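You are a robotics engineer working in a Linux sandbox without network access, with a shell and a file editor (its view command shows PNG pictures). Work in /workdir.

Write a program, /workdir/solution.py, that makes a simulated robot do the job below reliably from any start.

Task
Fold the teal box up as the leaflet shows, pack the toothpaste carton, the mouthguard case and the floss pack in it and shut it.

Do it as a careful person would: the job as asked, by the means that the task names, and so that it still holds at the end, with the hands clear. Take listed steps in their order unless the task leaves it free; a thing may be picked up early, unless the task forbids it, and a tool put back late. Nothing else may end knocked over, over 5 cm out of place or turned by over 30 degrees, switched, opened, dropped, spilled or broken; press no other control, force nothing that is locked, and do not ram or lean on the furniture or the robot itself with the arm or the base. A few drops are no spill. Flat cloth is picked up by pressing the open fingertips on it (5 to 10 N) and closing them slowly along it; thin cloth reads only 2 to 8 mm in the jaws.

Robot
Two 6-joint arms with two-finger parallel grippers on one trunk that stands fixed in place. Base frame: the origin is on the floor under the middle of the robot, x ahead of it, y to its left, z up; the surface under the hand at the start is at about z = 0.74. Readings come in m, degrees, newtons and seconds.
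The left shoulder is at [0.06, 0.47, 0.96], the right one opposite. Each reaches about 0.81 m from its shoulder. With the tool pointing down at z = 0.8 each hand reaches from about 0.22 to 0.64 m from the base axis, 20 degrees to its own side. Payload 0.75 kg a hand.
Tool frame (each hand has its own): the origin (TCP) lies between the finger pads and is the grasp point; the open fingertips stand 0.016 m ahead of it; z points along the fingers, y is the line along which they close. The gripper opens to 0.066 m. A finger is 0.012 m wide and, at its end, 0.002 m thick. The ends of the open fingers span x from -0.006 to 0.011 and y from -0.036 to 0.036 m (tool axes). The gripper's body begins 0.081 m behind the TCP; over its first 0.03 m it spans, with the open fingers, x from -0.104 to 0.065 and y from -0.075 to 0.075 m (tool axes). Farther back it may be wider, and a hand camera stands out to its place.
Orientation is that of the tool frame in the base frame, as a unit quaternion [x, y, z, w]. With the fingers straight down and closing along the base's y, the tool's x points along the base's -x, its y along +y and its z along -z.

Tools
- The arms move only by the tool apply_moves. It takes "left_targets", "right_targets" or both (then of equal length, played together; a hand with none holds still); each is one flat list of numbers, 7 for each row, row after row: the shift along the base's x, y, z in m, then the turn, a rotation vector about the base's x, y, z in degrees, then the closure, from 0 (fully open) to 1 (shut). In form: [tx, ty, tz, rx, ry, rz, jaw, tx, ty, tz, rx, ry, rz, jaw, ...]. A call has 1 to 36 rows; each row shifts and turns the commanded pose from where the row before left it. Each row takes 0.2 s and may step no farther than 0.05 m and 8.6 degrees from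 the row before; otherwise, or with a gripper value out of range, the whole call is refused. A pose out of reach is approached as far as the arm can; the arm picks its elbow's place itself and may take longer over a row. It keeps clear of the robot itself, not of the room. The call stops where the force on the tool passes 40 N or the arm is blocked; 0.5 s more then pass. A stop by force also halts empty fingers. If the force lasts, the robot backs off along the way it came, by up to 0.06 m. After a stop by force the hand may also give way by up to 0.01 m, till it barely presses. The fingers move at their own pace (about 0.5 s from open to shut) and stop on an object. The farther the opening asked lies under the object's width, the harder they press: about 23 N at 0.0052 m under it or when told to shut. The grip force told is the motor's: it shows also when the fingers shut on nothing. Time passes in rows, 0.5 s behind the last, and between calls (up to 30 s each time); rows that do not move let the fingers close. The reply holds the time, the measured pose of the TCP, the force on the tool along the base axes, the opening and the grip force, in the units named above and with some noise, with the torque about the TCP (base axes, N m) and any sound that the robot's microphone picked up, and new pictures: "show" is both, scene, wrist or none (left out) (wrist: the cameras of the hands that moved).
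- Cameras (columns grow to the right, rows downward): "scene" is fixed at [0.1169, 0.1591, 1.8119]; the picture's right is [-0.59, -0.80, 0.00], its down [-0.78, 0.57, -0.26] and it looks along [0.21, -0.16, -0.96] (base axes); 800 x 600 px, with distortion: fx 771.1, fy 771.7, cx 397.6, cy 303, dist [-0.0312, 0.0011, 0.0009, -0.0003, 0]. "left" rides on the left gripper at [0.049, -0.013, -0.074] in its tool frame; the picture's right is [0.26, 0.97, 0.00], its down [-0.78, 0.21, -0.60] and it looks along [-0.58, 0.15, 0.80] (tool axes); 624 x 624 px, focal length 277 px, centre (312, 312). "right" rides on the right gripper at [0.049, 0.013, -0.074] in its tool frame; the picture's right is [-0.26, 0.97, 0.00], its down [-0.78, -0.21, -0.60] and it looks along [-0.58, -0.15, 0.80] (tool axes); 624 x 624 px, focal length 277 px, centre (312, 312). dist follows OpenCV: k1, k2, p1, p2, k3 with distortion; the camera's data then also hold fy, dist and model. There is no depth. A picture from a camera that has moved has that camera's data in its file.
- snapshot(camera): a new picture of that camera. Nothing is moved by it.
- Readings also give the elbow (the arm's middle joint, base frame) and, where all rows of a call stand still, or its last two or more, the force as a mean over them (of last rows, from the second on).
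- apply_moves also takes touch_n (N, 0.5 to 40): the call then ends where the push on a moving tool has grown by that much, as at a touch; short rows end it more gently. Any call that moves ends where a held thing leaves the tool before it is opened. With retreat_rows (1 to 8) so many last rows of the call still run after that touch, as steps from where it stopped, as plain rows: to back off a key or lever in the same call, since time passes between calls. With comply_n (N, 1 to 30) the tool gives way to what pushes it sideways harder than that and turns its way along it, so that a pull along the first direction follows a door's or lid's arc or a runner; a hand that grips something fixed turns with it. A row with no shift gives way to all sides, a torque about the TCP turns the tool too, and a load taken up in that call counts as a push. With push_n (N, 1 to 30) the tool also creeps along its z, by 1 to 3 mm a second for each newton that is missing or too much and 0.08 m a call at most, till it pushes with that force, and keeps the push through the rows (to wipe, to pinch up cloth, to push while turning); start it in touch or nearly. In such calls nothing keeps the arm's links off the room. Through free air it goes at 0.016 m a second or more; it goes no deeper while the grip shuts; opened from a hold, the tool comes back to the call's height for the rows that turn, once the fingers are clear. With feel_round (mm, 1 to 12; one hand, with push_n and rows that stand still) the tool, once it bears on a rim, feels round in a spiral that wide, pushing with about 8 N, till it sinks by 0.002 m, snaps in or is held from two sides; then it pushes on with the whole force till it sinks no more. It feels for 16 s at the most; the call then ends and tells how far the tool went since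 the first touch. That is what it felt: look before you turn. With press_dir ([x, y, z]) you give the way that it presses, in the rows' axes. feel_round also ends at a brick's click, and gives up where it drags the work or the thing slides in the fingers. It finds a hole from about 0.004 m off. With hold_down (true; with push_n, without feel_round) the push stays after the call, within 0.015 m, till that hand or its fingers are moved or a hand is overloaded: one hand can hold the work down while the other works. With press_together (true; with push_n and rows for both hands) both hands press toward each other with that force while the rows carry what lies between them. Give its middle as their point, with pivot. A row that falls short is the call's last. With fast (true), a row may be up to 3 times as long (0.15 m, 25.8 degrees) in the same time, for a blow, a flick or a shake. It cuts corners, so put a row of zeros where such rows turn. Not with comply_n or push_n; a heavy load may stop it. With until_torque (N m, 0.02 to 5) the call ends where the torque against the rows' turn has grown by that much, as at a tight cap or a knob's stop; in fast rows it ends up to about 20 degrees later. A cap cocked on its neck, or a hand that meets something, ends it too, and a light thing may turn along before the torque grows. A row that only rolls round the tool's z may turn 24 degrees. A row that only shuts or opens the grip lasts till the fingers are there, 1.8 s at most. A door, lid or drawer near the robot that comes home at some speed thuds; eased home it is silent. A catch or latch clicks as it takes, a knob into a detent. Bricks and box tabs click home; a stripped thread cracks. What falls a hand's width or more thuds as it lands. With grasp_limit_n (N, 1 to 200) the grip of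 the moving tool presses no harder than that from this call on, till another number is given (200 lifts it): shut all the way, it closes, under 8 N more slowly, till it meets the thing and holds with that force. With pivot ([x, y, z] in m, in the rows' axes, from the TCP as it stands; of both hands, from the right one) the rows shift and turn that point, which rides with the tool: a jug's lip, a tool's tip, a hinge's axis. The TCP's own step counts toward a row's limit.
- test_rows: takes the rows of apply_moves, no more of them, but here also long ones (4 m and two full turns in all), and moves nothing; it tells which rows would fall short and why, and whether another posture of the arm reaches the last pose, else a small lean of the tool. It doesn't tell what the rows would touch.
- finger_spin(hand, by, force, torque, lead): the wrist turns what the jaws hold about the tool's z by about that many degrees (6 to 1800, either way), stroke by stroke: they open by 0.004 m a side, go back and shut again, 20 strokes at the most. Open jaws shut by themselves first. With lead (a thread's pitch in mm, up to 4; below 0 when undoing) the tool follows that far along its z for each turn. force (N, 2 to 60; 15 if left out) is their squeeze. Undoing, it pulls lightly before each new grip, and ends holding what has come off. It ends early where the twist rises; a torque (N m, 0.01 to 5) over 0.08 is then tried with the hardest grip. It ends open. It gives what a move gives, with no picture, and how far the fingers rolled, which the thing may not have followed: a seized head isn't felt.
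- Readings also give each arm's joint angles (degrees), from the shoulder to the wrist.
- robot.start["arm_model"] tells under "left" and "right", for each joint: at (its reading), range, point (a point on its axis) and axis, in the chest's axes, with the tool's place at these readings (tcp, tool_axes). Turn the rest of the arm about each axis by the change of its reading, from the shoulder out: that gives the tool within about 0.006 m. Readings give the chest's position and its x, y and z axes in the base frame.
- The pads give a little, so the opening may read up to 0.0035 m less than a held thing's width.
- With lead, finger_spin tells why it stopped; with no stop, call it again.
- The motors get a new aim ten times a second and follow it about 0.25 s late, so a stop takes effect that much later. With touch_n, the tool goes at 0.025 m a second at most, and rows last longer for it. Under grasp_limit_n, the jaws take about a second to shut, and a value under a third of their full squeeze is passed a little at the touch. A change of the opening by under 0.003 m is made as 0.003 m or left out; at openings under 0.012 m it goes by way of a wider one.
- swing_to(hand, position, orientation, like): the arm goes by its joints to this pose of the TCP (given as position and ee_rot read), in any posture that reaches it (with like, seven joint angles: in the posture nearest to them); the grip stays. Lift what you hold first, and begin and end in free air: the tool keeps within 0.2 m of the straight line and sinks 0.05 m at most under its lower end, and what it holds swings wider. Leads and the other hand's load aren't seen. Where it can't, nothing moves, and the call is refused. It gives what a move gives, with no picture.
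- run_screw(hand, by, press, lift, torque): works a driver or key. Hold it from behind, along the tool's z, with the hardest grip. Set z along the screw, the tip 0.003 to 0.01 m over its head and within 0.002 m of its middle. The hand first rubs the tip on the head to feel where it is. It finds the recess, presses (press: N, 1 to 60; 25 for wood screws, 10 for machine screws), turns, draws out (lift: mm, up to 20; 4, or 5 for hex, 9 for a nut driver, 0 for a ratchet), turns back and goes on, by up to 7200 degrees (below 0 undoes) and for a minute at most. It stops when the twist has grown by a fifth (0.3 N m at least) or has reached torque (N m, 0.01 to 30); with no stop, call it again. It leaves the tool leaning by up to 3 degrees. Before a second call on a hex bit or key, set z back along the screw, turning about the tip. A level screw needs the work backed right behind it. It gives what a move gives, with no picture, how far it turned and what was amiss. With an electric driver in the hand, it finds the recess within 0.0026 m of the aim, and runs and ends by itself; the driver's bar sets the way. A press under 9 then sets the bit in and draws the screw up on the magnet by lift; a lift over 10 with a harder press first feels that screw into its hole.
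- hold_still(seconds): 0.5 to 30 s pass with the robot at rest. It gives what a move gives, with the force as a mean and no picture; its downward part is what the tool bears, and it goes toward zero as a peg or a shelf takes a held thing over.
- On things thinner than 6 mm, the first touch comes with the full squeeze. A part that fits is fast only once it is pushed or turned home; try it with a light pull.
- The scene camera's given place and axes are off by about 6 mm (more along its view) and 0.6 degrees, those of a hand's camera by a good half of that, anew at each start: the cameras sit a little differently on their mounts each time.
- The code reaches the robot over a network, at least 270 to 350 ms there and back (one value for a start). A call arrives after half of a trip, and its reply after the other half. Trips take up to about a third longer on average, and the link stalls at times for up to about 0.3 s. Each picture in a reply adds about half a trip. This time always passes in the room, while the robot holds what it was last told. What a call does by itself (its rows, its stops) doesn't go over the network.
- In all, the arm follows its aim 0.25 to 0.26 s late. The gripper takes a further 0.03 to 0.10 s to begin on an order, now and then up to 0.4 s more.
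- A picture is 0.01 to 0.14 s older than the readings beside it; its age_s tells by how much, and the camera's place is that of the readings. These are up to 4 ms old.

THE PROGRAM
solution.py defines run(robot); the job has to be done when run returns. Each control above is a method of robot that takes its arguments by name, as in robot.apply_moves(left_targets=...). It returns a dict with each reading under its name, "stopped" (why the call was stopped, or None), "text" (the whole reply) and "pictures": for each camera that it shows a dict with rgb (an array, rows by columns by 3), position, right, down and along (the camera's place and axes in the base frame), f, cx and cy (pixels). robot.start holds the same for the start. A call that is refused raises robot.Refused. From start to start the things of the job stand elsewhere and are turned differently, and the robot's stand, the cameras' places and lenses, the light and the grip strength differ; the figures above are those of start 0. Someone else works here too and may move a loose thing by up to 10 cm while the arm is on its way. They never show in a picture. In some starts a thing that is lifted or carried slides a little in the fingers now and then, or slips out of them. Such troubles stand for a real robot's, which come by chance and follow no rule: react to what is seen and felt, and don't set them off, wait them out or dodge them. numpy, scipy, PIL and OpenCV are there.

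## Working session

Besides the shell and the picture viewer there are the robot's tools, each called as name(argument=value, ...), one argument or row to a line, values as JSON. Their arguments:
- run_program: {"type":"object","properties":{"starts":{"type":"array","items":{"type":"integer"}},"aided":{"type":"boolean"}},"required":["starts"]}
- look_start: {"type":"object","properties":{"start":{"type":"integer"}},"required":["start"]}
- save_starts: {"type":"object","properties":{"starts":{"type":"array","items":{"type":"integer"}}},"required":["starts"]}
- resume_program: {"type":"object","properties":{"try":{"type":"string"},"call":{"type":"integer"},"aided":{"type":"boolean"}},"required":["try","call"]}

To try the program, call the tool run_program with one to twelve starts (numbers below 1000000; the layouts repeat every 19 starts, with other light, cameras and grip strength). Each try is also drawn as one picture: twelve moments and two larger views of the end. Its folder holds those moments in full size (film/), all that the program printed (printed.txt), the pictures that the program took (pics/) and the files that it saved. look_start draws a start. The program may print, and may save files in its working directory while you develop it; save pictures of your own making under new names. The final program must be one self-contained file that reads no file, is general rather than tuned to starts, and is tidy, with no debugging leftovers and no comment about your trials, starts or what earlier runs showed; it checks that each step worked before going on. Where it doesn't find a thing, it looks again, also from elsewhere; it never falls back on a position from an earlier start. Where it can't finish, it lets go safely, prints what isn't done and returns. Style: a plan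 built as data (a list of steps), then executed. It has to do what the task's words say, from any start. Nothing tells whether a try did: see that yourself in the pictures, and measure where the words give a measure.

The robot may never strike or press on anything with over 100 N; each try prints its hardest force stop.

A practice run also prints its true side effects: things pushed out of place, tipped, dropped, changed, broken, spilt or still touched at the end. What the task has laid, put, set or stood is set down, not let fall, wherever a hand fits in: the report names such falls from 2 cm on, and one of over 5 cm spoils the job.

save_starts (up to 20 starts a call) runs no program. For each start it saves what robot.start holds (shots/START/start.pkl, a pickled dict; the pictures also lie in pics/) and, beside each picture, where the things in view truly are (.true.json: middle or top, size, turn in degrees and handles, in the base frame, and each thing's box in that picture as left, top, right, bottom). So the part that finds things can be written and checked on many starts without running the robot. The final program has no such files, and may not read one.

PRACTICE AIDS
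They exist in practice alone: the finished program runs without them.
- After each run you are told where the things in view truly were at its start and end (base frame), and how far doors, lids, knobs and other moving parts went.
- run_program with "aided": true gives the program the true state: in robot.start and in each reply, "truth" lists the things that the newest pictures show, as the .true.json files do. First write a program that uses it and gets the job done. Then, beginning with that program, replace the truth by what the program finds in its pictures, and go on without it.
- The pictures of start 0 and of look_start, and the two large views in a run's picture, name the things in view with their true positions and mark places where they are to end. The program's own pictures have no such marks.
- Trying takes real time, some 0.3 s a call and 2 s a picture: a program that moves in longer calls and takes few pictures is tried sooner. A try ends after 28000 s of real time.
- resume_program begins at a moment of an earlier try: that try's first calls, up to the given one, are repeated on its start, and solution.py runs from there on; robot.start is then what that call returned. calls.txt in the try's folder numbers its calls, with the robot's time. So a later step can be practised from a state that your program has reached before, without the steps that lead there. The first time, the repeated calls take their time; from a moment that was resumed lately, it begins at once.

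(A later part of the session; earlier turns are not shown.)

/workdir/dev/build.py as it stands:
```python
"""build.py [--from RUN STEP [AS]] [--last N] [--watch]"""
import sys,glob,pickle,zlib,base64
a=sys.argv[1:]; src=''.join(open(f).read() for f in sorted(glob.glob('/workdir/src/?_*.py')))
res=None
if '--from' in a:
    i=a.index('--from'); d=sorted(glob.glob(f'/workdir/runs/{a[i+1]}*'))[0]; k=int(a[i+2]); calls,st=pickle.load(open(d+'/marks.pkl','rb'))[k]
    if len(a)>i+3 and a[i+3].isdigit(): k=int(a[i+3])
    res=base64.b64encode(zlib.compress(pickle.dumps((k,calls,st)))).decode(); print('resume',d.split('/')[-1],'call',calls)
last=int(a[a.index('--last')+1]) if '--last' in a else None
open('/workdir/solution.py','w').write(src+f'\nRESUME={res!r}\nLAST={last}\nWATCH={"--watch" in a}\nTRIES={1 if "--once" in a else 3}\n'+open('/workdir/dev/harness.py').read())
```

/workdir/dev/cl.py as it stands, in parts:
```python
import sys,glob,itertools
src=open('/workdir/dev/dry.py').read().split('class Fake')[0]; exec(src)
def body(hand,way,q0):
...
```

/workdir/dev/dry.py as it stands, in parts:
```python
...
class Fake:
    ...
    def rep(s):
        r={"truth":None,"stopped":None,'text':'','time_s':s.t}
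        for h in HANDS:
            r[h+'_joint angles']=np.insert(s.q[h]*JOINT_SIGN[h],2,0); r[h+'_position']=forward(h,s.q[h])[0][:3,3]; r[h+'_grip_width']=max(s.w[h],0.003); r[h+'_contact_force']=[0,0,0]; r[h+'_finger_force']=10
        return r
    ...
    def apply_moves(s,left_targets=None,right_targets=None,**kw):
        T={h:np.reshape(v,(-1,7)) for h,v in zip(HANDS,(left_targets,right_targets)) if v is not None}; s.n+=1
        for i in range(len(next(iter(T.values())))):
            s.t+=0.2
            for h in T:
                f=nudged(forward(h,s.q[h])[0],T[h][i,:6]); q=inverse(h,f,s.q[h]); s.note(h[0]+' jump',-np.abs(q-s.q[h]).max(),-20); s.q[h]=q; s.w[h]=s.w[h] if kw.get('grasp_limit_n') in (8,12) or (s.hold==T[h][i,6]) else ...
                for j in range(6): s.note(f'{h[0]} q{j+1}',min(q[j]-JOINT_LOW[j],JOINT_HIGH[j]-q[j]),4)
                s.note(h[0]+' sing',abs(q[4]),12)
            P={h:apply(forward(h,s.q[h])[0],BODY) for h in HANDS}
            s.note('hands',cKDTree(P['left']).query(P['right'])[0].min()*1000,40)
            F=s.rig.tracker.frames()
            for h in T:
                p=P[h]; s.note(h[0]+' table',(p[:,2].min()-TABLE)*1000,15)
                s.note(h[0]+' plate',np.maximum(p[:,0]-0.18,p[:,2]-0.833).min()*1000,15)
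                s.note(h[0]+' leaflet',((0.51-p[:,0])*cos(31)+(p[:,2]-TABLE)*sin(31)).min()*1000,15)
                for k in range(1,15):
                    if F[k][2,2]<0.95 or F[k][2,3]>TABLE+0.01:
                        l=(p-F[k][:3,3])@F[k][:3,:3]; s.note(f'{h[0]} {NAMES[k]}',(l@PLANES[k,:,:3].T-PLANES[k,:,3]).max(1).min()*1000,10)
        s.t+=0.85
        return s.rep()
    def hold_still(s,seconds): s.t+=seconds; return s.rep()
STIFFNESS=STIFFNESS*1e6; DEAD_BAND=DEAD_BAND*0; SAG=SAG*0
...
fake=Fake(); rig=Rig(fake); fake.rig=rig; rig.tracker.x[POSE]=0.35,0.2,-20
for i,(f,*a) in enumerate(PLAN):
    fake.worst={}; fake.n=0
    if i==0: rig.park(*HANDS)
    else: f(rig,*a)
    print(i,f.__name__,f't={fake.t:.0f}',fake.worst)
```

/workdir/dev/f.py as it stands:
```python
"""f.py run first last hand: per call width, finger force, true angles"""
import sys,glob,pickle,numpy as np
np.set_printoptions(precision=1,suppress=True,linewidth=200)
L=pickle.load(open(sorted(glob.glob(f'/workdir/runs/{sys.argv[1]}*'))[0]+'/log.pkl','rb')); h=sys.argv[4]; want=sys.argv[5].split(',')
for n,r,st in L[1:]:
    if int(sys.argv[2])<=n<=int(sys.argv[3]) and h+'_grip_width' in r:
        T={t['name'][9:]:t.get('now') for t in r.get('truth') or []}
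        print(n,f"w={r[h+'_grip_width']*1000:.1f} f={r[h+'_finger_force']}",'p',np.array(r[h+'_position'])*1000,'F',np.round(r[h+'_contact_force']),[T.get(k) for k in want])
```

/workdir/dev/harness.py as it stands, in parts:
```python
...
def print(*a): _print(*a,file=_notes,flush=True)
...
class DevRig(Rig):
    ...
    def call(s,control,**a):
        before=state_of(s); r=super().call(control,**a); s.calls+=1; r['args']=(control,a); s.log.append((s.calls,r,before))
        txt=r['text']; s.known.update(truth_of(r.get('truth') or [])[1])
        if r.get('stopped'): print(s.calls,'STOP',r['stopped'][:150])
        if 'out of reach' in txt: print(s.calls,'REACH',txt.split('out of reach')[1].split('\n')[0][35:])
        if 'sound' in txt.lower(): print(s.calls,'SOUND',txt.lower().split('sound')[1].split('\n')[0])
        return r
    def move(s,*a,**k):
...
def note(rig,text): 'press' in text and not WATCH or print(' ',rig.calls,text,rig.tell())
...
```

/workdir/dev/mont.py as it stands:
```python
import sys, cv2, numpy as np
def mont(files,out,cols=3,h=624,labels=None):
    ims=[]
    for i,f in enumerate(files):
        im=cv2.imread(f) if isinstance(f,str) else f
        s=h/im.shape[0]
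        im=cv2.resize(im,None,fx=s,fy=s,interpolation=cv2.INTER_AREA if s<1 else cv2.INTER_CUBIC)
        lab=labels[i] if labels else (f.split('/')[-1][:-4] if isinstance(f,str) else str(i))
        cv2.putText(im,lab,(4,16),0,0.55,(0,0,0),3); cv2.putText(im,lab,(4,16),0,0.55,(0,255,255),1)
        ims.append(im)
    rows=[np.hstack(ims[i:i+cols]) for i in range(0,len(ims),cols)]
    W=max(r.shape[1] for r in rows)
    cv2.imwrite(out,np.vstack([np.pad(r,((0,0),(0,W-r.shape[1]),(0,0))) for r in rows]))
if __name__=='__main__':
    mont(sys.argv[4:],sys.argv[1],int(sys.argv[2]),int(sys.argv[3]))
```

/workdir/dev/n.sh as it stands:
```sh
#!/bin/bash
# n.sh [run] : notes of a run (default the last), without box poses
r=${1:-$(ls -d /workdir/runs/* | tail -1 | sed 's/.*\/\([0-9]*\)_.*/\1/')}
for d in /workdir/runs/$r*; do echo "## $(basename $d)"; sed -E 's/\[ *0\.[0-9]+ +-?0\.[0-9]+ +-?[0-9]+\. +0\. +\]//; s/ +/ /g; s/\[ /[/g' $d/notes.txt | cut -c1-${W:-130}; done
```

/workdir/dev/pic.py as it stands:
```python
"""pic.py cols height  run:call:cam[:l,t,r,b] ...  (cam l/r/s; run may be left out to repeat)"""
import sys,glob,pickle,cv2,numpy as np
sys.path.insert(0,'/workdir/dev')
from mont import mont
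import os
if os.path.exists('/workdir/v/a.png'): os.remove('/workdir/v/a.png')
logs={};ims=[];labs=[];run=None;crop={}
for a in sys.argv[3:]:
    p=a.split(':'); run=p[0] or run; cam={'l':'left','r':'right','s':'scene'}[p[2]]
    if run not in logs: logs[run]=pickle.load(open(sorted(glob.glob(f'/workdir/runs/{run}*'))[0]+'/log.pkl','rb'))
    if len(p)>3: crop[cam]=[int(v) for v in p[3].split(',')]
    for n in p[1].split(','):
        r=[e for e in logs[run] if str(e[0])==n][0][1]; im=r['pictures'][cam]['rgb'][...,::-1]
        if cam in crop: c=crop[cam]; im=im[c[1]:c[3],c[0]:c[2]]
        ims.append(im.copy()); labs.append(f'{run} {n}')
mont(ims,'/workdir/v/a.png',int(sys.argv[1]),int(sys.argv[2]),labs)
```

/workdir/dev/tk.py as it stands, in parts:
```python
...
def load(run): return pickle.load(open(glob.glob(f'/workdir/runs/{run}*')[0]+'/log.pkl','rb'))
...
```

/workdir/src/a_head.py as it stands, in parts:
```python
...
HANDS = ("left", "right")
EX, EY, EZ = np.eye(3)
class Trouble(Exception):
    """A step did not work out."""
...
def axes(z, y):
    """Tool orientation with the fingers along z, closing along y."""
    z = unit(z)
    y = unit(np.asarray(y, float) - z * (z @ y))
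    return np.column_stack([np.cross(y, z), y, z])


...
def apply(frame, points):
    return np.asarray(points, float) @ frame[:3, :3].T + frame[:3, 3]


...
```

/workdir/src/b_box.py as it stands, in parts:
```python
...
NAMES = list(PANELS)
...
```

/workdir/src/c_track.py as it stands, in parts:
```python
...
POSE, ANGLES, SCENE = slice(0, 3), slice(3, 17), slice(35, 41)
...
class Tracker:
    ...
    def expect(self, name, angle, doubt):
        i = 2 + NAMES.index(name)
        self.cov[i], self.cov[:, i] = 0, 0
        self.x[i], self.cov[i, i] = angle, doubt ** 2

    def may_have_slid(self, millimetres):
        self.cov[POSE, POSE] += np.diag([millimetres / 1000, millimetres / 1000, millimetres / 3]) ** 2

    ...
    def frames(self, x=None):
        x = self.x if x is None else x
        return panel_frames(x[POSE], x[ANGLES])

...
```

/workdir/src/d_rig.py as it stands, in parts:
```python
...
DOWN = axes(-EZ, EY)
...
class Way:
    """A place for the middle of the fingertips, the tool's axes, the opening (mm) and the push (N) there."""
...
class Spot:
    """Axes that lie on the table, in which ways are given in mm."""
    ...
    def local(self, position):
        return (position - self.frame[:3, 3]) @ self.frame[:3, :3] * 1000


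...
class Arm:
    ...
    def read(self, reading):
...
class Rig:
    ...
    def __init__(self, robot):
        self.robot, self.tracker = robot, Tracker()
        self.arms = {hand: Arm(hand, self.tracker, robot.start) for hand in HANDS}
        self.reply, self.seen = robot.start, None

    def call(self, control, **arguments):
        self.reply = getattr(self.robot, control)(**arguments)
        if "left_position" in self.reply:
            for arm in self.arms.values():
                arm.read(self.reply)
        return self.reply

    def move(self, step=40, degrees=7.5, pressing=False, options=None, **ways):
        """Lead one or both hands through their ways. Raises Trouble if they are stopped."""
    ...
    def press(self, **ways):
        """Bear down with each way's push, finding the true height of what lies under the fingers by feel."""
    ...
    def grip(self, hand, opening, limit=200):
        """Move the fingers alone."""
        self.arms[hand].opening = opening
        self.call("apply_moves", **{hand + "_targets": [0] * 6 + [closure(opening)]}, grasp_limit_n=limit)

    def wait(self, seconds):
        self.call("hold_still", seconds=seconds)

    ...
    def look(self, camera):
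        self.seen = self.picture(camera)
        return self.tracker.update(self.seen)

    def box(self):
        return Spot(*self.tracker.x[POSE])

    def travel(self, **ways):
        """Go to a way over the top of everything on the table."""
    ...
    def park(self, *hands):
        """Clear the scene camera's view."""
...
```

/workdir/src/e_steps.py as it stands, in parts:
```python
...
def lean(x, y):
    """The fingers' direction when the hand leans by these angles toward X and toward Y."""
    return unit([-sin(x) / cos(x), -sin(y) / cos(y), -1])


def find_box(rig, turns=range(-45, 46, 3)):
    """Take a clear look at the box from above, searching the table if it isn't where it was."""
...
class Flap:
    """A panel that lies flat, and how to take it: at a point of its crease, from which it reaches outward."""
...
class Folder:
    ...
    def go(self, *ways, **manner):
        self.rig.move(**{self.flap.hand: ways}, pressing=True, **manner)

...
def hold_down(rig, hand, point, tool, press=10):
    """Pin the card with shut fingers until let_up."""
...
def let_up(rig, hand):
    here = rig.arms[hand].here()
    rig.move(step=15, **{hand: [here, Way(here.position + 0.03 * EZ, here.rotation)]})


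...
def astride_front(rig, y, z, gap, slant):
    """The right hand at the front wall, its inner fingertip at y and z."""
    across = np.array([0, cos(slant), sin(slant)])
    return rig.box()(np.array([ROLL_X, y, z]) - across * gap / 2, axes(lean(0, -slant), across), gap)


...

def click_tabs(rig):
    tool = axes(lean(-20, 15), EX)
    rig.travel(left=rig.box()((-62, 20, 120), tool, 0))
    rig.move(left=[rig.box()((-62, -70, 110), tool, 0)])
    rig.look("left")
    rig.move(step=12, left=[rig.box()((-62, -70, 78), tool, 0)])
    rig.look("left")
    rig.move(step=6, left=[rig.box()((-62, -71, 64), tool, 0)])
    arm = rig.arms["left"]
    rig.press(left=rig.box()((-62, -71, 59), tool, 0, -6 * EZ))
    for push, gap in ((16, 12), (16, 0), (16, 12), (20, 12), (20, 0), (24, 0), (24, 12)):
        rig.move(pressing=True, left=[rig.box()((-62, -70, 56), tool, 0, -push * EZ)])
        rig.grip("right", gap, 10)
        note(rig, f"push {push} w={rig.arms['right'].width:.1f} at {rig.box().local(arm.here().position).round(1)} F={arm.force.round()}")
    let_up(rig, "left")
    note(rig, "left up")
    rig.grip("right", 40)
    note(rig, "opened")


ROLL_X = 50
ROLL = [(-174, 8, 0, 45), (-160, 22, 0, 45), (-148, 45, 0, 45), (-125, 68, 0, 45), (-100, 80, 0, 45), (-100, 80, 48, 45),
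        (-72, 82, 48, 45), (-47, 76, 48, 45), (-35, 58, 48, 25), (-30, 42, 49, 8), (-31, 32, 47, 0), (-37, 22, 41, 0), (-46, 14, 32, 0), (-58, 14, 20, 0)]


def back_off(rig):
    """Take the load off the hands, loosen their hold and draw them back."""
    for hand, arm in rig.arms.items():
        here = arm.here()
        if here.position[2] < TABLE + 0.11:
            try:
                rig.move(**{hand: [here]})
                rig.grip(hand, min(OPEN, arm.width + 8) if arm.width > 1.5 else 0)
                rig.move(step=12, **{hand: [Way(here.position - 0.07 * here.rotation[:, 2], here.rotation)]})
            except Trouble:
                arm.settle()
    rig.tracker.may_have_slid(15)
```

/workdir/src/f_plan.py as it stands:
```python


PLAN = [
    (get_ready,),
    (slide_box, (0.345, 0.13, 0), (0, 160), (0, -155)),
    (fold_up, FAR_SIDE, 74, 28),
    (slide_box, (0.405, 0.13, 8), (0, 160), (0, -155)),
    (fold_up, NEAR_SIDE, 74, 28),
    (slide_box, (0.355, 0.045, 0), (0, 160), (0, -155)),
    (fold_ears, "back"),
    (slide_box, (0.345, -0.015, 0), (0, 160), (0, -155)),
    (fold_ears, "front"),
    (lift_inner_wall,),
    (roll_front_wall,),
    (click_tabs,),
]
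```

```bash
cd /workdir && python3 dev/f.py 042 358 381 right "front wall,wall top,inner wall,left side,right side,left front ear,right front ear"; python3 dev/f.py 041 354 358 right "front wall,wall top,inner wall,left side,right side,left front ear,right front ear"; python3 dev/pic.py 2 620 042:361,363:l
```

```text
359 w=11.7 f=4.8 p [407.3 -68.9 775.6] F [10. 11. -5.] [90.4, 53.0, 121.2, 87.7, 87.7, 89.9, 89.9]
360 w=11.7 f=4.9 p [407.3 -68.8 775.9] F [ 9. 10. -5.] [90.4, 53.1, 121.2, 87.7, 87.7, 89.9, 89.9]
362 w=11.7 f=4.5 p [406.8 -68.8 776.8] F [-2. -4. -6.] [90.4, 53.2, 121.2, 87.7, 87.7, 89.9, 89.9]
364 w=11.7 f=4.2 p [407.  -68.5 777.5] F [-2. -1. -5.] [90.4, 53.2, 121.2, 87.7, 87.7, 89.9, 89.9]
365 w=11.4 f=4.0 p [407.2 -68.4 777.9] F [-1. -1. -6.] [90.4, 54.5, 120.5, 87.8, 87.8, 89.9, 89.9]
366 w=10.5 f=2.3 p [407.5 -68.6 778.2] F [-0. -1. -4.] [90.0, 69.4, 108.4, 88.3, 88.3, 89.6, 89.6]
367 w=10.5 f=2.3 p [407.6 -68.7 778.4] F [-1. -0. -5.] [89.8, 69.7, 108.0, 88.3, 88.3, 89.6, 89.6]
368 w=10.5 f=2.1 p [407.6 -68.6 778.6] F [ 1. -1. -6.] [89.8, 69.7, 108.0, 88.3, 88.3, 89.6, 89.6]
369 w=9.8 f=11.0 p [407.7 -68.5 778.7] F [11. 13. -0.] [89.8, 69.7, 108.0, 88.3, 88.3, 89.6, 89.6]
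370 w=9.8 f=10.8 p [407.7 -68.5 778.7] F [10. 10. -0.] [89.8, 69.7, 108.1, 88.3, 88.3, 89.6, 89.6]
371 w=12.8 f=0.1 p [407.8 -67.9 779.1] F [-3. -4. -5.] [89.8, 70.0, 107.8, 88.3, 88.3, 89.6, 89.6]
372 w=12.8 f=0.2 p [408.  -67.6 779.5] F [-3. -3. -4.] [89.8, 70.1, 107.8, 88.3, 88.3, 89.6, 89.6]
373 w=12.8 f=0.0 p [408.  -67.6 779.8] F [-2. -3. -4.] [89.8, 70.1, 107.7, 88.3, 88.3, 89.6, 89.6]
374 w=12.9 f=0.0 p [408.2 -67.4 780.1] F [-2. -3. -4.] [89.8, 70.2, 107.6, 88.3, 88.3, 89.6, 89.6]
375 w=9.9 f=8.9 p [408.5 -67.7 780.3] F [11. 13.  0.] [89.8, 69.9, 107.8, 88.3, 88.3, 89.6, 89.6]
376 w=9.8 f=9.6 p [408.5 -67.8 780.3] F [11. 11.  0.] [89.8, 69.9, 107.9, 88.3, 88.3, 89.6, 89.6]
377 w=9.8 f=9.0 p [408.5 -67.8 780.3] F [ 9. 11. -0.] [89.8, 69.9, 108.0, 88.3, 88.3, 89.6, 89.6]
378 w=9.8 f=9.5 p [408.5 -67.8 780.3] F [10. 10.  1.] [89.8, 69.9, 108.0, 88.3, 88.3, 89.6, 89.6]
379 w=12.8 f=0.1 p [408.2 -67.6 780.5] F [ 4.  4. -3.] [89.8, 70.2, 107.7, 88.3, 88.3, 89.6, 89.6]
380 w=11.5 f=2.6 p [408.4 -67.1 780.9] F [ 9. 10. -2.] [89.8, 65.1, 110.1, 88.3, 88.2, 89.6, 89.6]
381 w=40.6 f=0.8 p [408.1 -66.9 781. ] F [-3. -4. -4.] [87.2, 51.7, 95.4, 88.2, 88.2, 89.4, 89.3]
354 w=35.1 f=11.6 p [409.5 -64.3 774.8] F [11. 11.  7.] [89.7, 23.5, 120.3, 85.3, 85.3, 89.6, 89.6]
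355 w=27.4 f=11.1 p [408.  -68.7 773.9] F [15. 17. -6.] [90.1, 28.6, 123.9, 86.2, 86.2, 89.7, 89.7]
356 w=21.5 f=6.7 p [408.2 -69.6 774.4] F [13. 13. -7.] [90.4, 36.0, 123.9, 86.9, 86.9, 89.9, 89.9]
357 w=10.0 f=17.5 p [407.3 -68.8 774.6] F [12. 14. -6.] [90.6, 52.6, 123.6, 87.3, 87.3, 90.0, 90.0]
358 w=13.2 f=2.3 p [407.1 -68.4 775. ] F [13. 14.  0.] [90.3, 52.6, 119.8, 87.6, 87.6, 89.8, 89.8]
```

View /workdir/v/a.png

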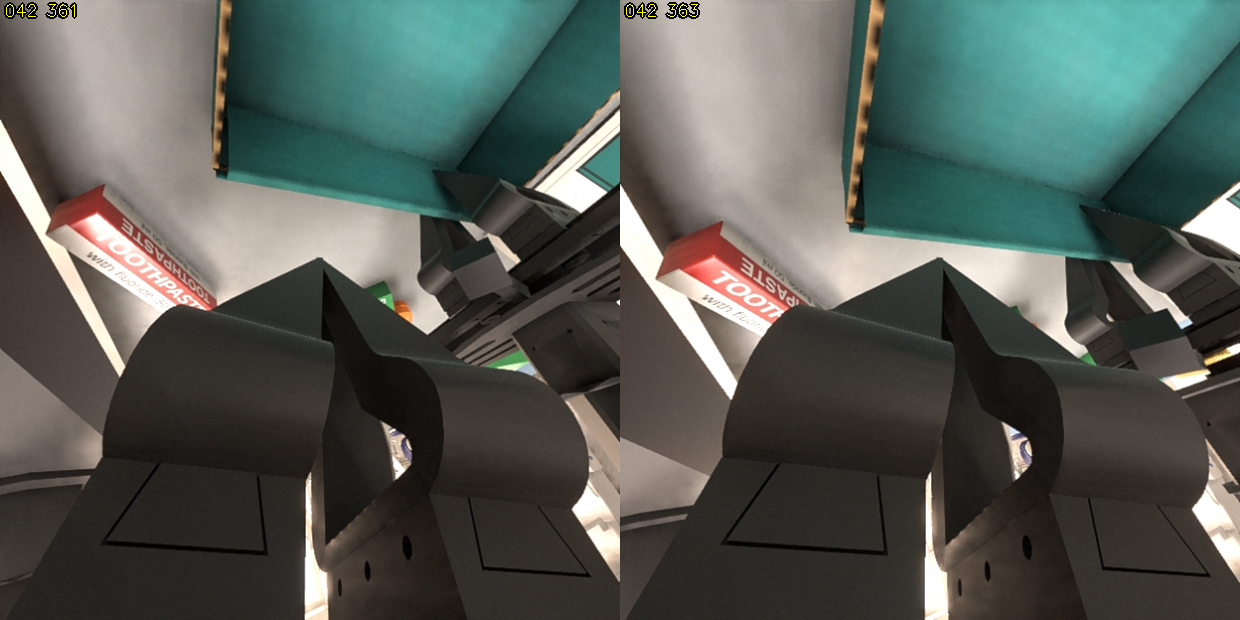

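```bash
cd /workdir && python3 - <<'E'
p='src/e_steps.py'; s=open(p).read()
s=s.replace('''    rig.press(left=rig.box()((-62, -71, 59), tool, 0, -6 * EZ))
''','''    rig.grip("right", 0, 10)
    rig.press(left=rig.box()((-62, -71, 59), tool, 0, -6 * EZ))
''').replace("((16, 12), (16, 0), (16, 12), (20, 12), (20, 0), (24, 0), (24, 12))","((9, 0), (12, 0), (16, 0), (20, 0), (20, 12), (24, 0), (24, 12))")
open(p,'w').write(s)
E
python3 dev/build.py --from 041_start0 11 --once
```

```text
resume 041_start0 call 358
```

resume_program(
  try="041_start0",
  call=358,
  aided=true,
)

```text
start 0: the program ran to its end; ended at 728 s after 24 calls; force stops 0; side effects: none; picture: runs/043_start0/film.png
truly, at the start (base frame, m): teal box middle [0.332, 0.114, 0.741], turned -10.0 degrees; toothpaste carton middle [0.253, -0.136, 0.753], turned -16.0 degrees; teal box inside top [0.332, 0.116, 0.743], turned -10.0 degrees; mouthguard case middle [0.487, -0.256, 0.752], turned 124.0 degrees; floss pack middle [0.434, -0.159, 0.75], turned -126.0 degrees; teal box back wall middle [0.35, 0.216, 0.741], turned to -0.0 degrees (shut 90.0, open 0.0); teal box front wall middle [0.313, 0.013, 0.741], turned to -0.0 degrees (shut 90.0, open 0.0); teal box left side middle [0.22, 0.134, 0.741], turned to -0.0 degrees (shut 90.0, open 0.0); teal box right side middle [0.443, 0.094, 0.741], turned to -0.0 degrees (shut 90.0, open 0.0); teal box wall top middle [0.308, -0.017, 0.741], turned to -0.0 degrees (shut 90.0, open 0.0); teal box left back ear middle [0.239, 0.235, 0.741], turned to 0.0 degrees (shut 90.0, open 0.0); teal box right back ear middle [0.461, 0.195, 0.741], turned to 0.0 degrees (shut 90.0, open 0.0); teal box left front ear middle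 [0.202, 0.034, 0.741], turned to -0.0 degrees (shut 90.0, open 0.0); teal box right front ear middle [0.425, -0.007, 0.741], turned to -0.0 degrees (shut 90.0, open 0.0); teal box inner wall middle [0.303, -0.046, 0.741], turned to -0.0 degrees (shut 90.0, open 0.0); teal box lid middle [0.367, 0.313, 0.741], turned to 0.0 degrees (shut 90.0, open 0.0)
truly, at the end (base frame, m): teal box middle [0.354, 0.003, 0.742], turned -2.0 degrees; toothpaste carton middle [0.224, -0.175, 0.753], turned -57.0 degrees; teal box inside top [0.354, 0.005, 0.743], turned -2.0 degrees; mouthguard case middle [0.497, -0.268, 0.752], turned 121.0 degrees; floss pack middle [0.447, -0.23, 0.75], turned -52.0 degrees; teal box inner wall middle [0.352, -0.066, 0.768], turned to 86.7 degrees (shut 90.0, open 0.0); teal box front wall middle [0.352, -0.073, 0.768], turned to 89.5 degrees (shut 90.0, open 0.0); teal box wall top middle [0.352, -0.07, 0.794], turned to 92.5 degrees (shut 90.0, open 0.0); teal box left front ear middle [0.294, -0.068, 0.768], turned to 89.6 degrees (shut 90.0, open 0.0); teal box right side middle [0.441, 0.001, 0.768], turned to 89.7 degrees (shut 90.0, open 0.0); teal box left side middle [0.268, 0.006, 0.768], turned to 89.7 degrees (shut 90.0, open 0.0); teal box right back ear middle [0.415, 0.08, 0.768], turned to 78.8 degrees (shut 90.0, open 0.0); teal box left back ear middle [0.299, 0.084, 0.768], turned to 79.0 degrees (shut 90.0, open 0.0); teal box back wall middle [0.358, 0.107, 0.742], turned to 0.0 degrees (shut 90.0, open 0.0); leaflet middle [0.645, 0.077, 0.873], turned -96.0 degrees; teal box lid middle [0.361, 0.205, 0.742], turned to -0.0 degrees (shut 90.0, open 0.0)
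truly, parts that move: teal box back wall turns from 90 (shut) to 0 (open) degrees: -0 at the start, -1.2 to 0.1 on the way, 0 at the end; teal box front wall turns from 90 (shut) to 0 (open) degrees: -0 at the start, -0 to 90.5 on the way, 89.5 at the end; teal box left side turns from 90 (shut) to 0 (open) degrees: -0 at the start, -0 to 89.7 on the way, 89.7 at the end; teal box right side turns from 90 (shut) to 0 (open) degrees: -0 at the start, -0 to 89.7 on the way, 89.7 at the end; teal box wall top turns from 90 (shut) to 0 (open) degrees: -0 at the start, -0 to 93.3 on the way, 92.5 at the end; teal box left back ear turns from 90 (shut) to 0 (open) degrees: 0 at the start, 0 to 79 on the way, 79 at the end; teal box right back ear turns from 90 (shut) to 0 (open) degrees: 0 at the start, 0 to 78.8 on the way, 78.8 at the end; teal box left front ear turns from 90 (shut) to 0 (open) degrees: -0 at the start, -0 to 90 on the way, 89.6 at the end
```

```bash
cd /workdir && W=100 dev/n.sh | grep -v see;  python3 dev/f.py 043 364 390 right "front wall,wall top,inner wall,left side,left front ear" | cut -d' ' -f1-3,12-
```

```text
## 043_start0
== 11 click_tabs call 358 t=695.3
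 368 push 9 w=8.4 at [-62.5 -72. 58.9] F=[0. -7. 20.] [0.354 0.004 -2. 2. ] ns=88 fs=88 nfe=90 ffe=9
 370 push 12 w=8.4 at [-62.4 -71.9 58.7] F=[-1. -5. 23.] [0.354 0.004 -2. 1. ]
 372 push 16 w=8.4 at [-62.2 -71.8 58.8] F=[-1. -3. 28.] [0.354 0.004 -2. 1. ] top=62 inner=117
 374 push 20 w=8.5 at [-62.1 -71.5 58.5] F=[-4. 3. 33.] [0.354 0.004 -2. 1. ] top=66 inner=114
 376 push 20 w=11.6 at [-61.1 -69.9 55.9] F=[-2. 2. 30.] top=85 inner=96
 378 push 24 w=8.8 at [-60.7 -69.8 55. ] F=[0. -5. 36.] top=91 inner=90
 380 push 24 w=11.8 at [-60.7 -69.6 54.7] F=[0. -4. 36.] ns=90 fs=90 top=93 inner=87
 381 left up 
 382 opened 
== 12 END call 382 [0.355 0.002 -2.874]
364 w=11.7 f=4.2 -5.] [90.4, 53.2, 121.2, 87.7, 89.9]
365 w=9.7 f=9.3 0.] [90.5, 55.5, 121.7, 87.8, 90.0]
366 w=8.4 f=14.0 0.] [90.5, 59.4, 120.0, 87.9, 90.0]
367 w=8.4 f=14.1  3. -0.] [90.5, 60.1, 119.4, 87.9, 90.0]
368 w=8.4 f=14.2 3. -1.] [90.5, 60.5, 119.0, 88.0, 90.0]
369 w=8.4 f=13.7 3. -1.] [90.4, 60.8, 118.8, 88.0, 90.0]
370 w=8.4 f=13.3 4. -2.] [90.4, 61.0, 118.5, 88.0, 90.0]
371 w=8.4 f=13.6 4. -1.] [90.4, 61.6, 118.0, 88.0, 90.0]
372 w=8.4 f=13.7 2. -1.] [90.4, 62.4, 117.2, 88.0, 89.9]
373 w=8.5 f=13.7  3. -0.] [90.3, 63.7, 116.1, 88.1, 89.8]
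374 w=8.5 f=13.9  3. -1.] [90.2, 65.7, 114.2, 88.1, 89.7]
375 w=8.5 f=13.9  3. -2.] [90.1, 67.4, 112.5, 88.2, 89.7]
376 w=11.6 f=0.1 5. -6.] [90.4, 84.9, 95.6, 89.0, 89.9]
377 w=11.6 f=0.1 4. -5.] [90.5, 88.8, 91.7, 89.1, 90.0]
378 w=8.8 f=13.9 6. -0.] [90.3, 90.6, 90.0, 89.3, 89.8]
379 w=8.8 f=13.9 [90.3, 90.9, 89.6, 89.3, 89.8]
380 w=11.8 f=0.1  5. -4.] [90.5, 93.3, 87.2, 89.6, 90.0]
381 w=11.8 f=0.0  5. -4.] [89.5, 92.5, 86.7, 89.7, 89.6]
382 w=39.8 f=0.1 4. -4.] [89.5, 92.5, 86.7, 89.7, 89.6]
```

```bash
cd /workdir && python3 - <<'E'
import pickle
L=pickle.load(open('runs/043_start0/log.pkl','rb'))
for n,r,st in L[1:]:
    if n in (376,378,380): print(n,[k for k in r.keys()]); print(r['text'][:900]); print()
print([n for n,r,st in L[1:] if 'click' in r['text'].lower() or 'heard' in r['text'].lower()])
E
```

```text
376 ['stopped', 'text', 'time_s', 'left_position', 'left_ee_rot', 'left_contact_force', 'left_mean force', 'left_moment', 'left_grip_width', 'left_finger_force', 'left_joint angles', 'left_elbow', 'right_position', 'right_ee_rot', 'right_contact_force', 'right_mean force', 'right_moment', 'right_grip_width', 'right_finger_force', 'right_joint angles', 'right_elbow', "right joints allow a turn about the tool's z of", 'chest position', 'chest axes', 'heard', 'truth', 'pictures', 'args']
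time_s: 719.4
left_position: [0.2907, -0.0567, 0.8087]
left_ee_rot: [0.679, 0.707, 0.022, 0.194]
left_contact_force: [-2.1, 1.6, 29.9]
left_mean force: [-2.73, 1.93, 30.89]
left_moment: [-0.05, -0.34, -0.1]
left_grip_width: 0.0
left_finger_force: 17.9
left_joint angles: [70.5, 42.9, 0.0, 76.3, -17.9, 43.1, -6.0]
left_elbow: [0.143, 0.236, 1.1392]
right_position: [0.4082, -0.0685, 0.7781]
right_ee_rot: [0.042, 0.999, 0.011, 0.013]
right_contact_force: [4.7, 4.9, -5.5]
right_mean force: [4.27, 3.85, -6.09]
right_moment: [0.09, -0.17, 0.03]
right_grip_width: 0.0116
right_finger_force: 0.1
right_joint angles: [49.2, 47.2, 0.0, 71.1, -0.4, 59.9, 54.1]
right_elbow: [0.2301, -0.273, 1.1199]
right joints allow a turn about the tool's z of: [120.0, -230.0]
chest position: [-0.0004, 0.0001, 0.96]
chest axes: [[1.0, 0.0, 0.0003], [0.0, 1.0, -0.0001], [-0.0003, 0.0001, 1.0]]
heard: click, click

378 ['stopped', 'text', 'time_s', 'left_position', 'left_ee_rot', 'left_contact_force', 'left_mean force', 'left_moment', 'left_grip_width', 'left_finger_force', 'left_joint angles', 'left_elbow', 'right_position', 'right_ee_rot', 'right_contact_force', 'right_mean force', 'right_moment', 'right_grip_width', 'right_finger_force', 'right_joint angles', 'right_elbow', "right joints allow a turn about the tool's z of", 'chest position', 'chest axes', 'truth', 'pictures', 'args']
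time_s: 721.7
left_position: [0.2912, -0.0567, 0.8078]
left_ee_rot: [0.679, 0.707, 0.023, 0.194]
left_contact_force: [0.3, -5.1, 36.3]
left_mean force: [0.6, -4.69, 36.36]
left_moment: [0.32, -0.03, 0.11]
left_grip_width: 0.0
left_finger_force: 18.2
left_joint angles: [70.5, 42.9, 0.0, 76.4, -18.1, 43.0, -5.8]
left_elbow: [0.143, 0.236, 1.1392]
right_position: [0.4081, -0.0684, 0.7786]
right_ee_rot: [0.043, 0.999, 0.01, 0.014]
right_contact_force: [5.3, 6.3, -0.4]
right_mean force: [5.16, 5.43, -1.69]
right_moment: [-0.09, 0.18, 0.01]
right_grip_width: 0.0088
right_finger_force: 13.9
right_joint angles: [49.3, 47.2, 0.0, 71.1, -0.6, 59.9, 54.4]
right_elbow: [0.2301, -0.273, 1.1199]
right joints allow a turn about the tool's z of: [120.0, -230.0]
chest position: [-0.0005, 0.0001, 0.96]
chest axes: [[1.0, 0.0, 0.0003], [0.0, 1.0, -0.0001], [-0.0003, 0.0001, 1.0]]

380 ['stopped', 'text', 'time_s', 'left_position', 'left_ee_rot', 'left_contact_force', 'left_mean force', 'left_moment', 'left_grip_width', 'left_finger_force', 'left_joint angles', 'left_elbow', 'right_position', 'right_ee_rot', 'right_contact_force', 'right_mean force', 'right_moment', 'right_grip_width', 'right_finger_force', 'right_joint angles', 'right_elbow', "right joints allow a turn about the tool's z of", 'chest position', 'chest axes', 'truth', 'pictures', 'args']
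time_s: 724.4
left_position: [0.2912, -0.0565, 0.8074]
left_ee_rot: [0.68, 0.707, 0.023, 0.195]
left_contact_force: [0.2, -3.6, 35.5]
left_mean force: [0.42, -3.58, 35.63]
left_moment: [0.27, -0.08, 0.07]
left_grip_width: 0.0
left_finger_force: 18.4
left_joint angles: [70.5, 42.9, 0.0, 76.5, -18.2, 43.0, -5.8]
left_elbow: [0.143, 0.236, 1.1392]
right_position: [0.408, -0.0683, 0.7788]
right_ee_rot: [0.043, 0.999, 0.01, 0.014]
right_contact_force: [3.8, 4.9, -4.4]
right_mean force: [4.04, 4.46, -4.4]
right_moment: [-0.04, -0.08, 0.05]
right_grip_width: 0.0118
right_finger_force: 0.1
right_joint angles: [49.3, 47.1, 0.0, 71.1, -0.6, 59.9, 54.4]
right_elbow: [0.2301, -0.273, 1.1199]
right joints allow a turn about the tool's z of: [120.0, -230.0]
chest position: [-0.0005, 0.0, 0.96]
chest axes: [[1.0, 0.0, 0.0003], [0.0, 1.0, 0.0], [-0.0003, 0.0, 1.0]]

[376]
```

```bash
cd /workdir && python3 - <<'E'
p='src/d_rig.py'; s=open(p).read()
s=s.replace('''        self.reply, self.seen = robot.start, None
''','''        self.reply, self.seen, self.clicks = robot.start, None, 0
''').replace('''        if "left_position" in self.reply:
''','''        self.clicks += str(self.reply.get("heard")).count("click")
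        if "left_position" in self.reply:
''')
open(p,'w').write(s)
p='dev/harness.py'; s=open(p).read()
s=s.replace('''        if 'sound' in txt.lower(): print(s.calls,'SOUND',txt.lower().split('sound')[1].split('\\n')[0])''','''        if r.get('heard'): print(s.calls,'HEARD',r['heard'])''')
open(p,'w').write(s)
p='src/e_steps.py'; s=open(p).read()
a=s.index('def click_tabs'); b=s.index('ROLL_X = 50')
s=s[:a]+'''def click_tabs(rig):
    """Press on the top of the rolled wall while the right hand lines its tabs up with their slots."""
    def way(z, press=0, y=-70.5):
        return rig.box()((-62, y, z), axes(lean(-20, 15), EX), 0, -press * EZ)

    clicks = rig.clicks
    rig.travel(left=way(120, y=30))
    for z in (110, 78):
        rig.move(step=20, left=[way(z)])
        rig.look("left")
    rig.move(step=6, left=[way(64)])
    rig.press(left=way(59, 6))
    for squeeze, press in ((10, 19), (16, 22), (6, 22)):
        rig.grip("right", 0, squeeze)
        rig.move(pressing=True, left=[way(56, press)])
        rig.grip("right", 12)
        rig.move(pressing=True, left=[way(55, 22)])
        rig.wait(1)
        rig.move(pressing=True, left=[way(57, 6)])
        note(rig, "pressed")
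        if rig.clicks > clicks:
            break
    let_up(rig, "left")
    rig.move(left=[way(120, y=30)])
    rig.grip("right", 50)
    rig.move(step=20, right=[astride_front(rig, -48, 75, 50, 0)])
    if rig.clicks == clicks:
        raise Trouble("the tabs do not click in")
    for name in NAMES[1:3] + ["near front ear", "far front ear", "front wall", "wall top", "inner wall"]:
        rig.tracker.expect(name, 90, 0.7)
    rig.tracker.may_have_slid(8)
    find_box(rig)


FLAP = Flap("flap", "left", (0, 273.1), (0, 1), 45.5, 1)
FAR_WING = Flap("far wing", "left", (82.2, 205), (1, 0), 45.2, 1)
NEAR_WING = Flap("near wing", "left", (-82.2, 205), (-1, 0), 45.2, -1)
'''+s[b:]
open(p,'w').write(s)
p='src/f_plan.py'; s=open(p).read()
s=s.replace("    (click_tabs,),\n","    (click_tabs,),\n    (fold_up, FLAP, 90, 38),\n    (fold_up, FAR_WING, 85, 30),\n    (fold_up, NEAR_WING, 85, 30),\n")
open(p,'w').write(s)
p='dev/dry.py'; s=open(p).read()
s=s.replace('''r={"truth":None,''','''r={"truth":None,"heard":"click",''')
s=s.replace('''for i,(f,*a) in enumerate(PLAN):
    fake.worst={}; fake.n=0
    if i==0: rig.park(*HANDS)
    else: f(rig,*a)
    print(i,f.__name__,f't={fake.t:.0f}',fake.worst)''','''def go(steps,quiet=0):
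    for i,(f,*a) in enumerate(steps):
        fake.worst={}; fake.n=0
        if f is get_ready: rig.park(*HANDS)
        else: f(rig,*a)
        if i>=quiet: print(i,f.__name__,getattr(a[0],'name','') if a else '',f't={fake.t:.0f}',fake.worst)
if __name__=='__main__': go(PLAN,int(sys.argv[1]) if len(sys.argv)>1 else 0)''')
open(p,'w').write(s)
E
python3 - <<'E'
__name__='x'
exec(open('/workdir/dev/dry.py').read())
go(PLAN[:12],11)
import copy
x0=rig.tracker.x.copy()
for pose in ((0.355,0.0,0),(0.37,-0.03,0),(0.37,-0.06,0),(0.385,-0.04,5)):
    rig.tracker.x[:]=x0; rig.tracker.x[POSE]=pose; print(pose); go(PLAN[12:])
E
```

```text
11 click_tabs  t=490 {'hands': (19.6, 1)}
(0.355, 0.0, 0)
0 fold_up flap t=580 {}
1 fold_up far wing t=669 {'l jump': (-22.7, 17), 'l flap': (3.5, 44)}
2 fold_up near wing t=758 {'l plate': (-4.0, 3), 'l flap': (3.5, 44), 'l far wing': (3.8, 54)}
(0.37, -0.03, 0)
0 fold_up flap t=848 {}
1 fold_up far wing t=937 {'l leaflet': (5.3, 3), 'l flap': (3.5, 44)}
2 fold_up near wing t=1026 {'l plate': (-4.0, 3), 'l flap': (3.5, 44), 'l far wing': (3.8, 54)}
(0.37, -0.06, 0)
0 fold_up flap t=1116 {}
1 fold_up far wing t=1206 {'l leaflet': (5.3, 3), 'l flap': (3.5, 44)}
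2 fold_up near wing t=1295 {'l plate': (-4.0, 3), 'l flap': (3.5, 44), 'l far wing': (3.8, 54)}
(0.385, -0.04, 5)
0 fold_up flap t=1386 {}
1 fold_up far wing t=1475 {'l leaflet': (4.8, 3), 'l flap': (3.5, 44)}
2 fold_up near wing t=1564 {'l plate': (-4.0, 3), 'l flap': (3.5, 44), 'l far wing': (3.8, 54)}
```

```bash
cd /workdir && python3 - <<'E'
p='src/e_steps.py'; s=open(p).read()
s=s.replace('''FLAP = Flap("flap"''','''def at_front_wall(box, z, opening=None):
    return box((0, -73, z), DOWN, opening)


def take_front_wall(rig):
    rig.travel(right=at_front_wall(rig.box(), 90, 50))
    rig.look("right")
    rig.move(step=15, right=[at_front_wall(rig.box(), 30)])
    rig.grip("right", 0, 14)
    if not 6 < rig.arms["right"].width < 14:
        raise Trouble("the front wall is not between the fingers")


def leave_front_wall(rig):
    rig.grip("right", 40)
    here = rig.arms["right"].here()
    rig.move(step=20, right=[Way(here.position + 0.05 * EZ, here.rotation)])


def shift_box(rig, goal):
    """Draw the box to its place by its front wall."""
    for _ in range(3):
        miss = goal - rig.box().pose
        if np.hypot(*miss[:2]) < 0.012 and abs(miss[2]) < 3:
            return
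        take_front_wall(rig)
        start = rig.box().pose
        rig.move(step=12, degrees=2, right=[at_front_wall(Spot(*(start + part * (goal - start))), 30)
                                            for part in np.linspace(0, 1, 5)])
        rig.tracker.x[POSE] = goal
        rig.tracker.may_have_slid(12)
        leave_front_wall(rig)
        find_box(rig)
    raise Trouble("the box does not slide to its place")


FLAP = Flap("flap"''').replace("(82.2, 205)","(82.2, 198)").replace("(-82.2, 205)","(-82.2, 198)")
open(p,'w').write(s)
p='src/f_plan.py'; s=open(p).read()
s=s.replace("    (fold_up, FLAP, 90, 38),\n    (fold_up, FAR_WING, 85, 30),\n    (fold_up, NEAR_WING, 85, 30),\n",
"    (shift_box, (0.345, -0.04, 0)),\n    (fold_up, FLAP, 90, 38),\n    (fold_up, FAR_WING, 85, 30),\n    (shift_box, (0.405, -0.04, 0)),\n    (fold_up, NEAR_WING, 85, 30),\n")
open(p,'w').write(s)
E
python3 dev/dry.py 11; python3 dev/build.py --from 041_start0 11 --once
```

```text
11 click_tabs  t=490 {'hands': (19.6, 1)}
resume 041_start0 call 358Traceback (most recent call last):
  File "/workdir/dev/dry.py", line 65, in <module>
    if __name__=='__main__': go(PLAN,int(sys.argv[1]) if len(sys.argv)>1 else 0)
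                             ~~^^^^^^^^^^^^^^^^^^^^^^^^^^^^^^^^^^^^^^^^^^^^^^^^^
  File "/workdir/dev/dry.py", line 63, in go
    else: f(rig,*a)
          ~^^^^^^^^
  File "<string>", line 382, in shift_box
  File "<string>", line 367, in take_front_wall
Trouble: the front wall is not between the fingers
```

```bash
cd /workdir && python3 - <<'E'
p='dev/dry.py'; s=open(p).read()
s=s.replace("        s.t+=0.85\n","        s.t+=0.85\n        if kw.get('grasp_limit_n')==14 and right_targets and right_targets[-1]==1: s.w['right']=0.009\n")
open(p,'w').write(s)
E
python3 dev/dry.py 11
```

```text
11 click_tabs  t=490 {'hands': (19.6, 1)}
12 shift_box  t=504 {}
13 fold_up flap t=594 {}
14 fold_up far wing t=684 {}
15 shift_box  t=699 {}
16 fold_up near wing t=788 {'l far wing': (3.8, 54)}
```

resume_program(
  try="041_start0",
  call=358,
  aided=true,
)

```text
start 0: the program ran to its end; ended at 1198 s after 278 calls; force stops 0; side effects: none; picture: runs/044_start0/film.png
truly, at the start (base frame, m): teal box middle [0.332, 0.114, 0.741], turned -10.0 degrees; toothpaste carton middle [0.253, -0.136, 0.753], turned -16.0 degrees; teal box inside top [0.332, 0.116, 0.743], turned -10.0 degrees; mouthguard case middle [0.487, -0.256, 0.752], turned 124.0 degrees; floss pack middle [0.434, -0.159, 0.75], turned -126.0 degrees; teal box back wall middle [0.35, 0.216, 0.741], turned to -0.0 degrees (shut 90.0, open 0.0); teal box front wall middle [0.313, 0.013, 0.741], turned to -0.0 degrees (shut 90.0, open 0.0); teal box left side middle [0.22, 0.134, 0.741], turned to -0.0 degrees (shut 90.0, open 0.0); teal box right side middle [0.443, 0.094, 0.741], turned to -0.0 degrees (shut 90.0, open 0.0); teal box wall top middle [0.308, -0.017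, 0.741], turned to -0.0 degrees (shut 90.0, open 0.0); teal box left back ear middle [0.239, 0.235, 0.741], turned to 0.0 degrees (shut 90.0, open 0.0); teal box right back ear middle [0.461, 0.195, 0.741], turned to 0.0 degrees (shut 90.0, open 0.0); teal box left front ear middle [0.202, 0.034, 0.741], turned to -0.0 degrees (shut 90.0, open 0.0); teal box right front ear middle [0.425, -0.007, 0.741], turned to -0.0 degrees (shut 90.0, open 0.0); teal box inner wall middle [0.303, -0.046, 0.741], turned to -0.0 degrees (shut 90.0, open 0.0); teal box lid middle [0.367, 0.313, 0.741], turned to 0.0 degrees (shut 90.0, open 0.0)
truly, at the end (base frame, m): teal box middle [0.408, -0.046, 0.742], turned 0.0 degrees; toothpaste carton middle [0.224, -0.175, 0.753], turned -57.0 degrees; teal box inside top [0.408, -0.044, 0.743], turned 0.0 degrees; mouthguard case middle [0.497, -0.268, 0.752], turned 121.0 degrees; floss pack middle [0.447, -0.23, 0.75], turned -52.0 degrees; new sieve middle [0.3, -0.7, 0.766], turned -90.0 degrees; teal box lid flap middle [0.408, 0.224, 0.763], turned to 96.5 degrees (shut 90.0, open 0.0)
truly, parts that move: teal box back wall turns from 90 (shut) to 0 (open) degrees: -0 at the start, -1.6 to -0 on the way, -0 at the end; teal box front wall turns from 90 (shut) to 0 (open) degrees: -0 at the start, -0 to 90.5 on the way, 89.5 at the end; teal box left side turns from 90 (shut) to 0 (open) degrees: -0 at the start, -0 to 89.3 on the way, 89.2 at the end; teal box right side turns from 90 (shut) to 0 (open) degrees: -0 at the start, -0 to 89.3 on the way, 89.2 at the end; teal box wall top turns from 90 (shut) to 0 (open) degrees: -0 at the start, -0 to 89.9 on the way, 85.7 at the end; teal box left back ear turns from 90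 (shut) to 0 (open) degrees: 0 at the start, 0 to 79 on the way, 78.7 at the end; teal box right back ear turns from 90 (shut) to 0 (open) degrees: 0 at the start, 0 to 78.8 on the way, 78.3 at the end; teal box left front ear turns from 90 (shut) to 0 (open) degrees: -0 at the start, -0 to 90 on the way, 89.6 at the end
```

```bash
cd /workdir && W=130 dev/n.sh | grep -v "see .* 0.9\|see .* 1.00"
```

```text
## 044_start0
== 11 click_tabs call 358 t=695.3
 361 see left 0.74 d[3.6 0.5 -1.1] ns=88 fs=88 nfe=90 ffe=90 nbe=79 fbe=79 front=90 top=53(57) inner=121
374 HEARD click, click
== 12 shift_box call 383 t=None
== 13 fold_up call 392 t=None
 408 w 53.5 2:53/11 8:53/11 11:53/10 14:52/11 17:52/10 24:43/9 33:42/11 42:42/10 ns=89 fs=89 nfe=90 ffe=90 nbe=79 fbe=79 front=90 
 412 rest 22 flap=19
 424 w 56.9 2:56/7 8:55/7 11:54/6 14:54/7 17:53/6 24:46/6 33:39/7 42:35/4 flap=67
 428 rest 32 flap=32
 434 sweep 0,66.0:66/0 
 436 sweep 0,44:45/0 
 438 sweep 0,26:27/3 flap=54
 440 sweep 0,7:9/3 flap=78
 441 sweep 46,7:5/0 flap=128
 449 sweep 15,66.0:65/0 flap=72
 451 sweep 20,45:45/0 flap=96
 453 sweep 35,30:30/0 flap=126
 455 sweep 42,18:17/0 flap=151
 457 sweep 42,5:9/14 flap=164
 462 measured flap 96.0 flap=97
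== 14 fold_up call 462 t=None
 466 see left 0.73 d[2.8 5.5 -0.2]
 476 w 58.1 2:58/10 8:57/10 11:57/11 14:57/10 17:56/11 24:34/0 fw=10
 480 rest 7 
 490 w 57.0 2:57/7 8:56/6 11:56/7 14:55/7 17:55/6 24:49/2 fw=37
 493 see scene 0.81 d[2.6 5.1 -0.3] fw=18(12)
 494 rest 12 fw=18
 508 w 51.4 2:51/7 8:50/7 11:50/6 14:49/7 17:49/6 24:44/4 33:40/7 42:40/7 fw=63
 512 rest 30 fw=31
 521 w 47.0 2:40/3 8:30/3 11:29/1 fw=78
 525 rest 30 fw=40
 530 sweep 0,66.0:66/0 
 532 sweep 0,44:44/2 
 534 sweep 0,26:28/4 fw=61
 536 sweep 0,7:10/10 fw=83
 537 sweep 46,7:6/0 fw=129
 544 sweep 15,66.0:65/0 fw=73
 546 sweep 20,45:45/0 fw=84
 548 sweep 35,30:29/0 fw=116
 550 sweep 42,18:17/0 fw=140
 552 sweep 42,5:10/14 fw=157
 557 measured far wing 95.0 fw=91
== 15 shift_box call 557 t=None
== 16 fold_up call 566 t=None
 582 w 52.5 2:52/10 8:52/11 11:52/10 14:51/11 17:51/10 24:50/12 33:42/11 42:42/11 top=86 inner=93 nw=46
 586 rest 23 nw=19
 598 w 50.8 2:50/7 8:50/7 11:49/7 14:49/7 17:48/7 24:47/7 33:44/6 42:41/5 nw=73
 602 rest 37 nw=35
 608 sweep 0,66.0:66/0 
 610 sweep 0,44:44/1 
 612 sweep 0,26:28/4 nw=54
 614 sweep 0,7:8/4 nw=81
 615 sweep 46,7:6/0 nw=128
 623 sweep 15,66.0:65/0 nw=72
 625 sweep 20,45:47/0 nw=84
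 627 sweep 35,30:28/0 nw=117
 629 sweep 42,18:17/0 nw=142
 631 sweep 42,5:10/13 nw=158
 636 measured near wing 91.0 nw=91
== 17 END call 636 [0.412 -0.042 -0.301]
```

```bash
cd /workdir && python3 - <<'E'
p='src/e_steps.py'; s=open(p).read()
s=s.replace('''ROLL_X = 50''','''

def on_lid(rig, name, point, back, lid):
    """Where a point of the lid, a wing or the flap is in the box's axes at these angles of back wall and lid."""
    x = rig.tracker.x.copy()
    x[[2 + NAMES.index("back wall"), 2 + NAMES.index("lid")]] = back, lid
    return rig.box().local(apply(rig.tracker.frames(x)[NAMES.index(name)], np.divide(point, 1000)))


def raise_back_wall(rig):
    """Lift the lid by a wing until the back wall stands."""
    def way(back, lid, up=0, opening=None):
        point = on_lid(rig, "near wing", (-111, 205, 0), back, lid)
        return rig.box()(point + up * EZ, axes(lean(0, -0.27 * (back + lid)), EX), opening)

    hold_down(rig, "right", (45, 0), axes(lean(0, -15), EY))
    rig.travel(left=way(0, 0, 75, 40))
    rig.look("left")
    rig.move(step=20, left=[way(0, 0, 32)])
    rig.look("left")
    rig.move(step=15, pressing=True, left=[way(0, 0)])
    rig.grip("left", 0, 7)
    if not 1.2 < rig.arms["left"].width < 6:
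        raise Trouble("the wing is not between the fingers")
    for angles in ((15, 5), (35, 12), (55, 16), (75, 18), (90, 18), (70, 16), (52, 8)):
        rig.move(step=15, pressing=True, left=[way(*angles)])
        note(rig, f"{angles} w={rig.arms['left'].width:.1f}")
    rig.grip("left", 30)
    note(rig, "opened")
    rig.move(step=20, left=[way(52, 8, 60)])
    let_up(rig, "right")
    rig.tracker.expect("back wall", 42, 7)
    rig.tracker.expect("lid", 0, 5)
    find_box(rig)


def shut_lid(rig):
    def way(back, lid, slant, press=0):
        return rig.box()(on_lid(rig, "lid", (-25, 252, -1.5), back, lid), axes(lean(0, slant), EY), 0, -press * EZ)

    def pin(z, press=0):
        return rig.box()((45, -75, z), axes(lean(0, -40), EY), 0, -press * EZ)

    rig.travel(right=pin(100))
    rig.look("right")
    rig.move(step=15, right=[pin(64)])
    rig.press(right=pin(57, 8))
    start = way(20, 0, 55)
    rig.travel(left=Way(start.position + [0, 0.07, 0.02], start.rotation, 0))
    rig.move(left=[start])
    for place in ((45, 5, 55), (65, 15, 55), (78, 30, 50), (84, 45, 45), (87, 58, 40), (87, 68, 35), (87, 74, 35), (88, 80, 30), (90, 86, 30), (90, 90, 30)):
        rig.move(step=12, pressing=True, left=[way(*place)], options={"show": "both"})
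        note(rig, f"{place} F={rig.arms['left'].force.round()}")
    for press in (5, 10, 15, 20):
        rig.move(step=12, pressing=True, left=[way(90, 90, 30, press)])
        note(rig, f"{press} F={rig.arms['left'].force.round()}")
    let_up(rig, "left")
    note(rig, "up")
    rig.move(left=[way(90, 50, 30)])
    note(rig, "up")
    let_up(rig, "right")
    rig.park(*HANDS)


ROLL_X = 50''')
open(p,'w').write(s)
p='src/f_plan.py'; s=open(p).read()
s=s.replace("    (fold_up, NEAR_WING, 85, 30),\n","    (fold_up, NEAR_WING, 85, 30),\n    (shift_box, (0.37, -0.03, 0)),\n    (raise_back_wall,),\n    (shut_lid,),\n")
open(p,'w').write(s)
E
python3 dev/dry.py 17; python3 dev/build.py --from 044_start0 17 --once
```

```text
17 shift_box  t=802 {}
18 raise_back_wall  t=836 {'hands': (21.2, 12), 'l q3': (-23.8, 12), 'l q2': (-3.1, 12), 'l q5': (-4.5, 12), 'l jump': (-25.9, 13)}
19 shut_lid  t=878 {'l flap': (2.4, 8), 'hands': (14.3, 20)}
resume 044_start0 call 636
```

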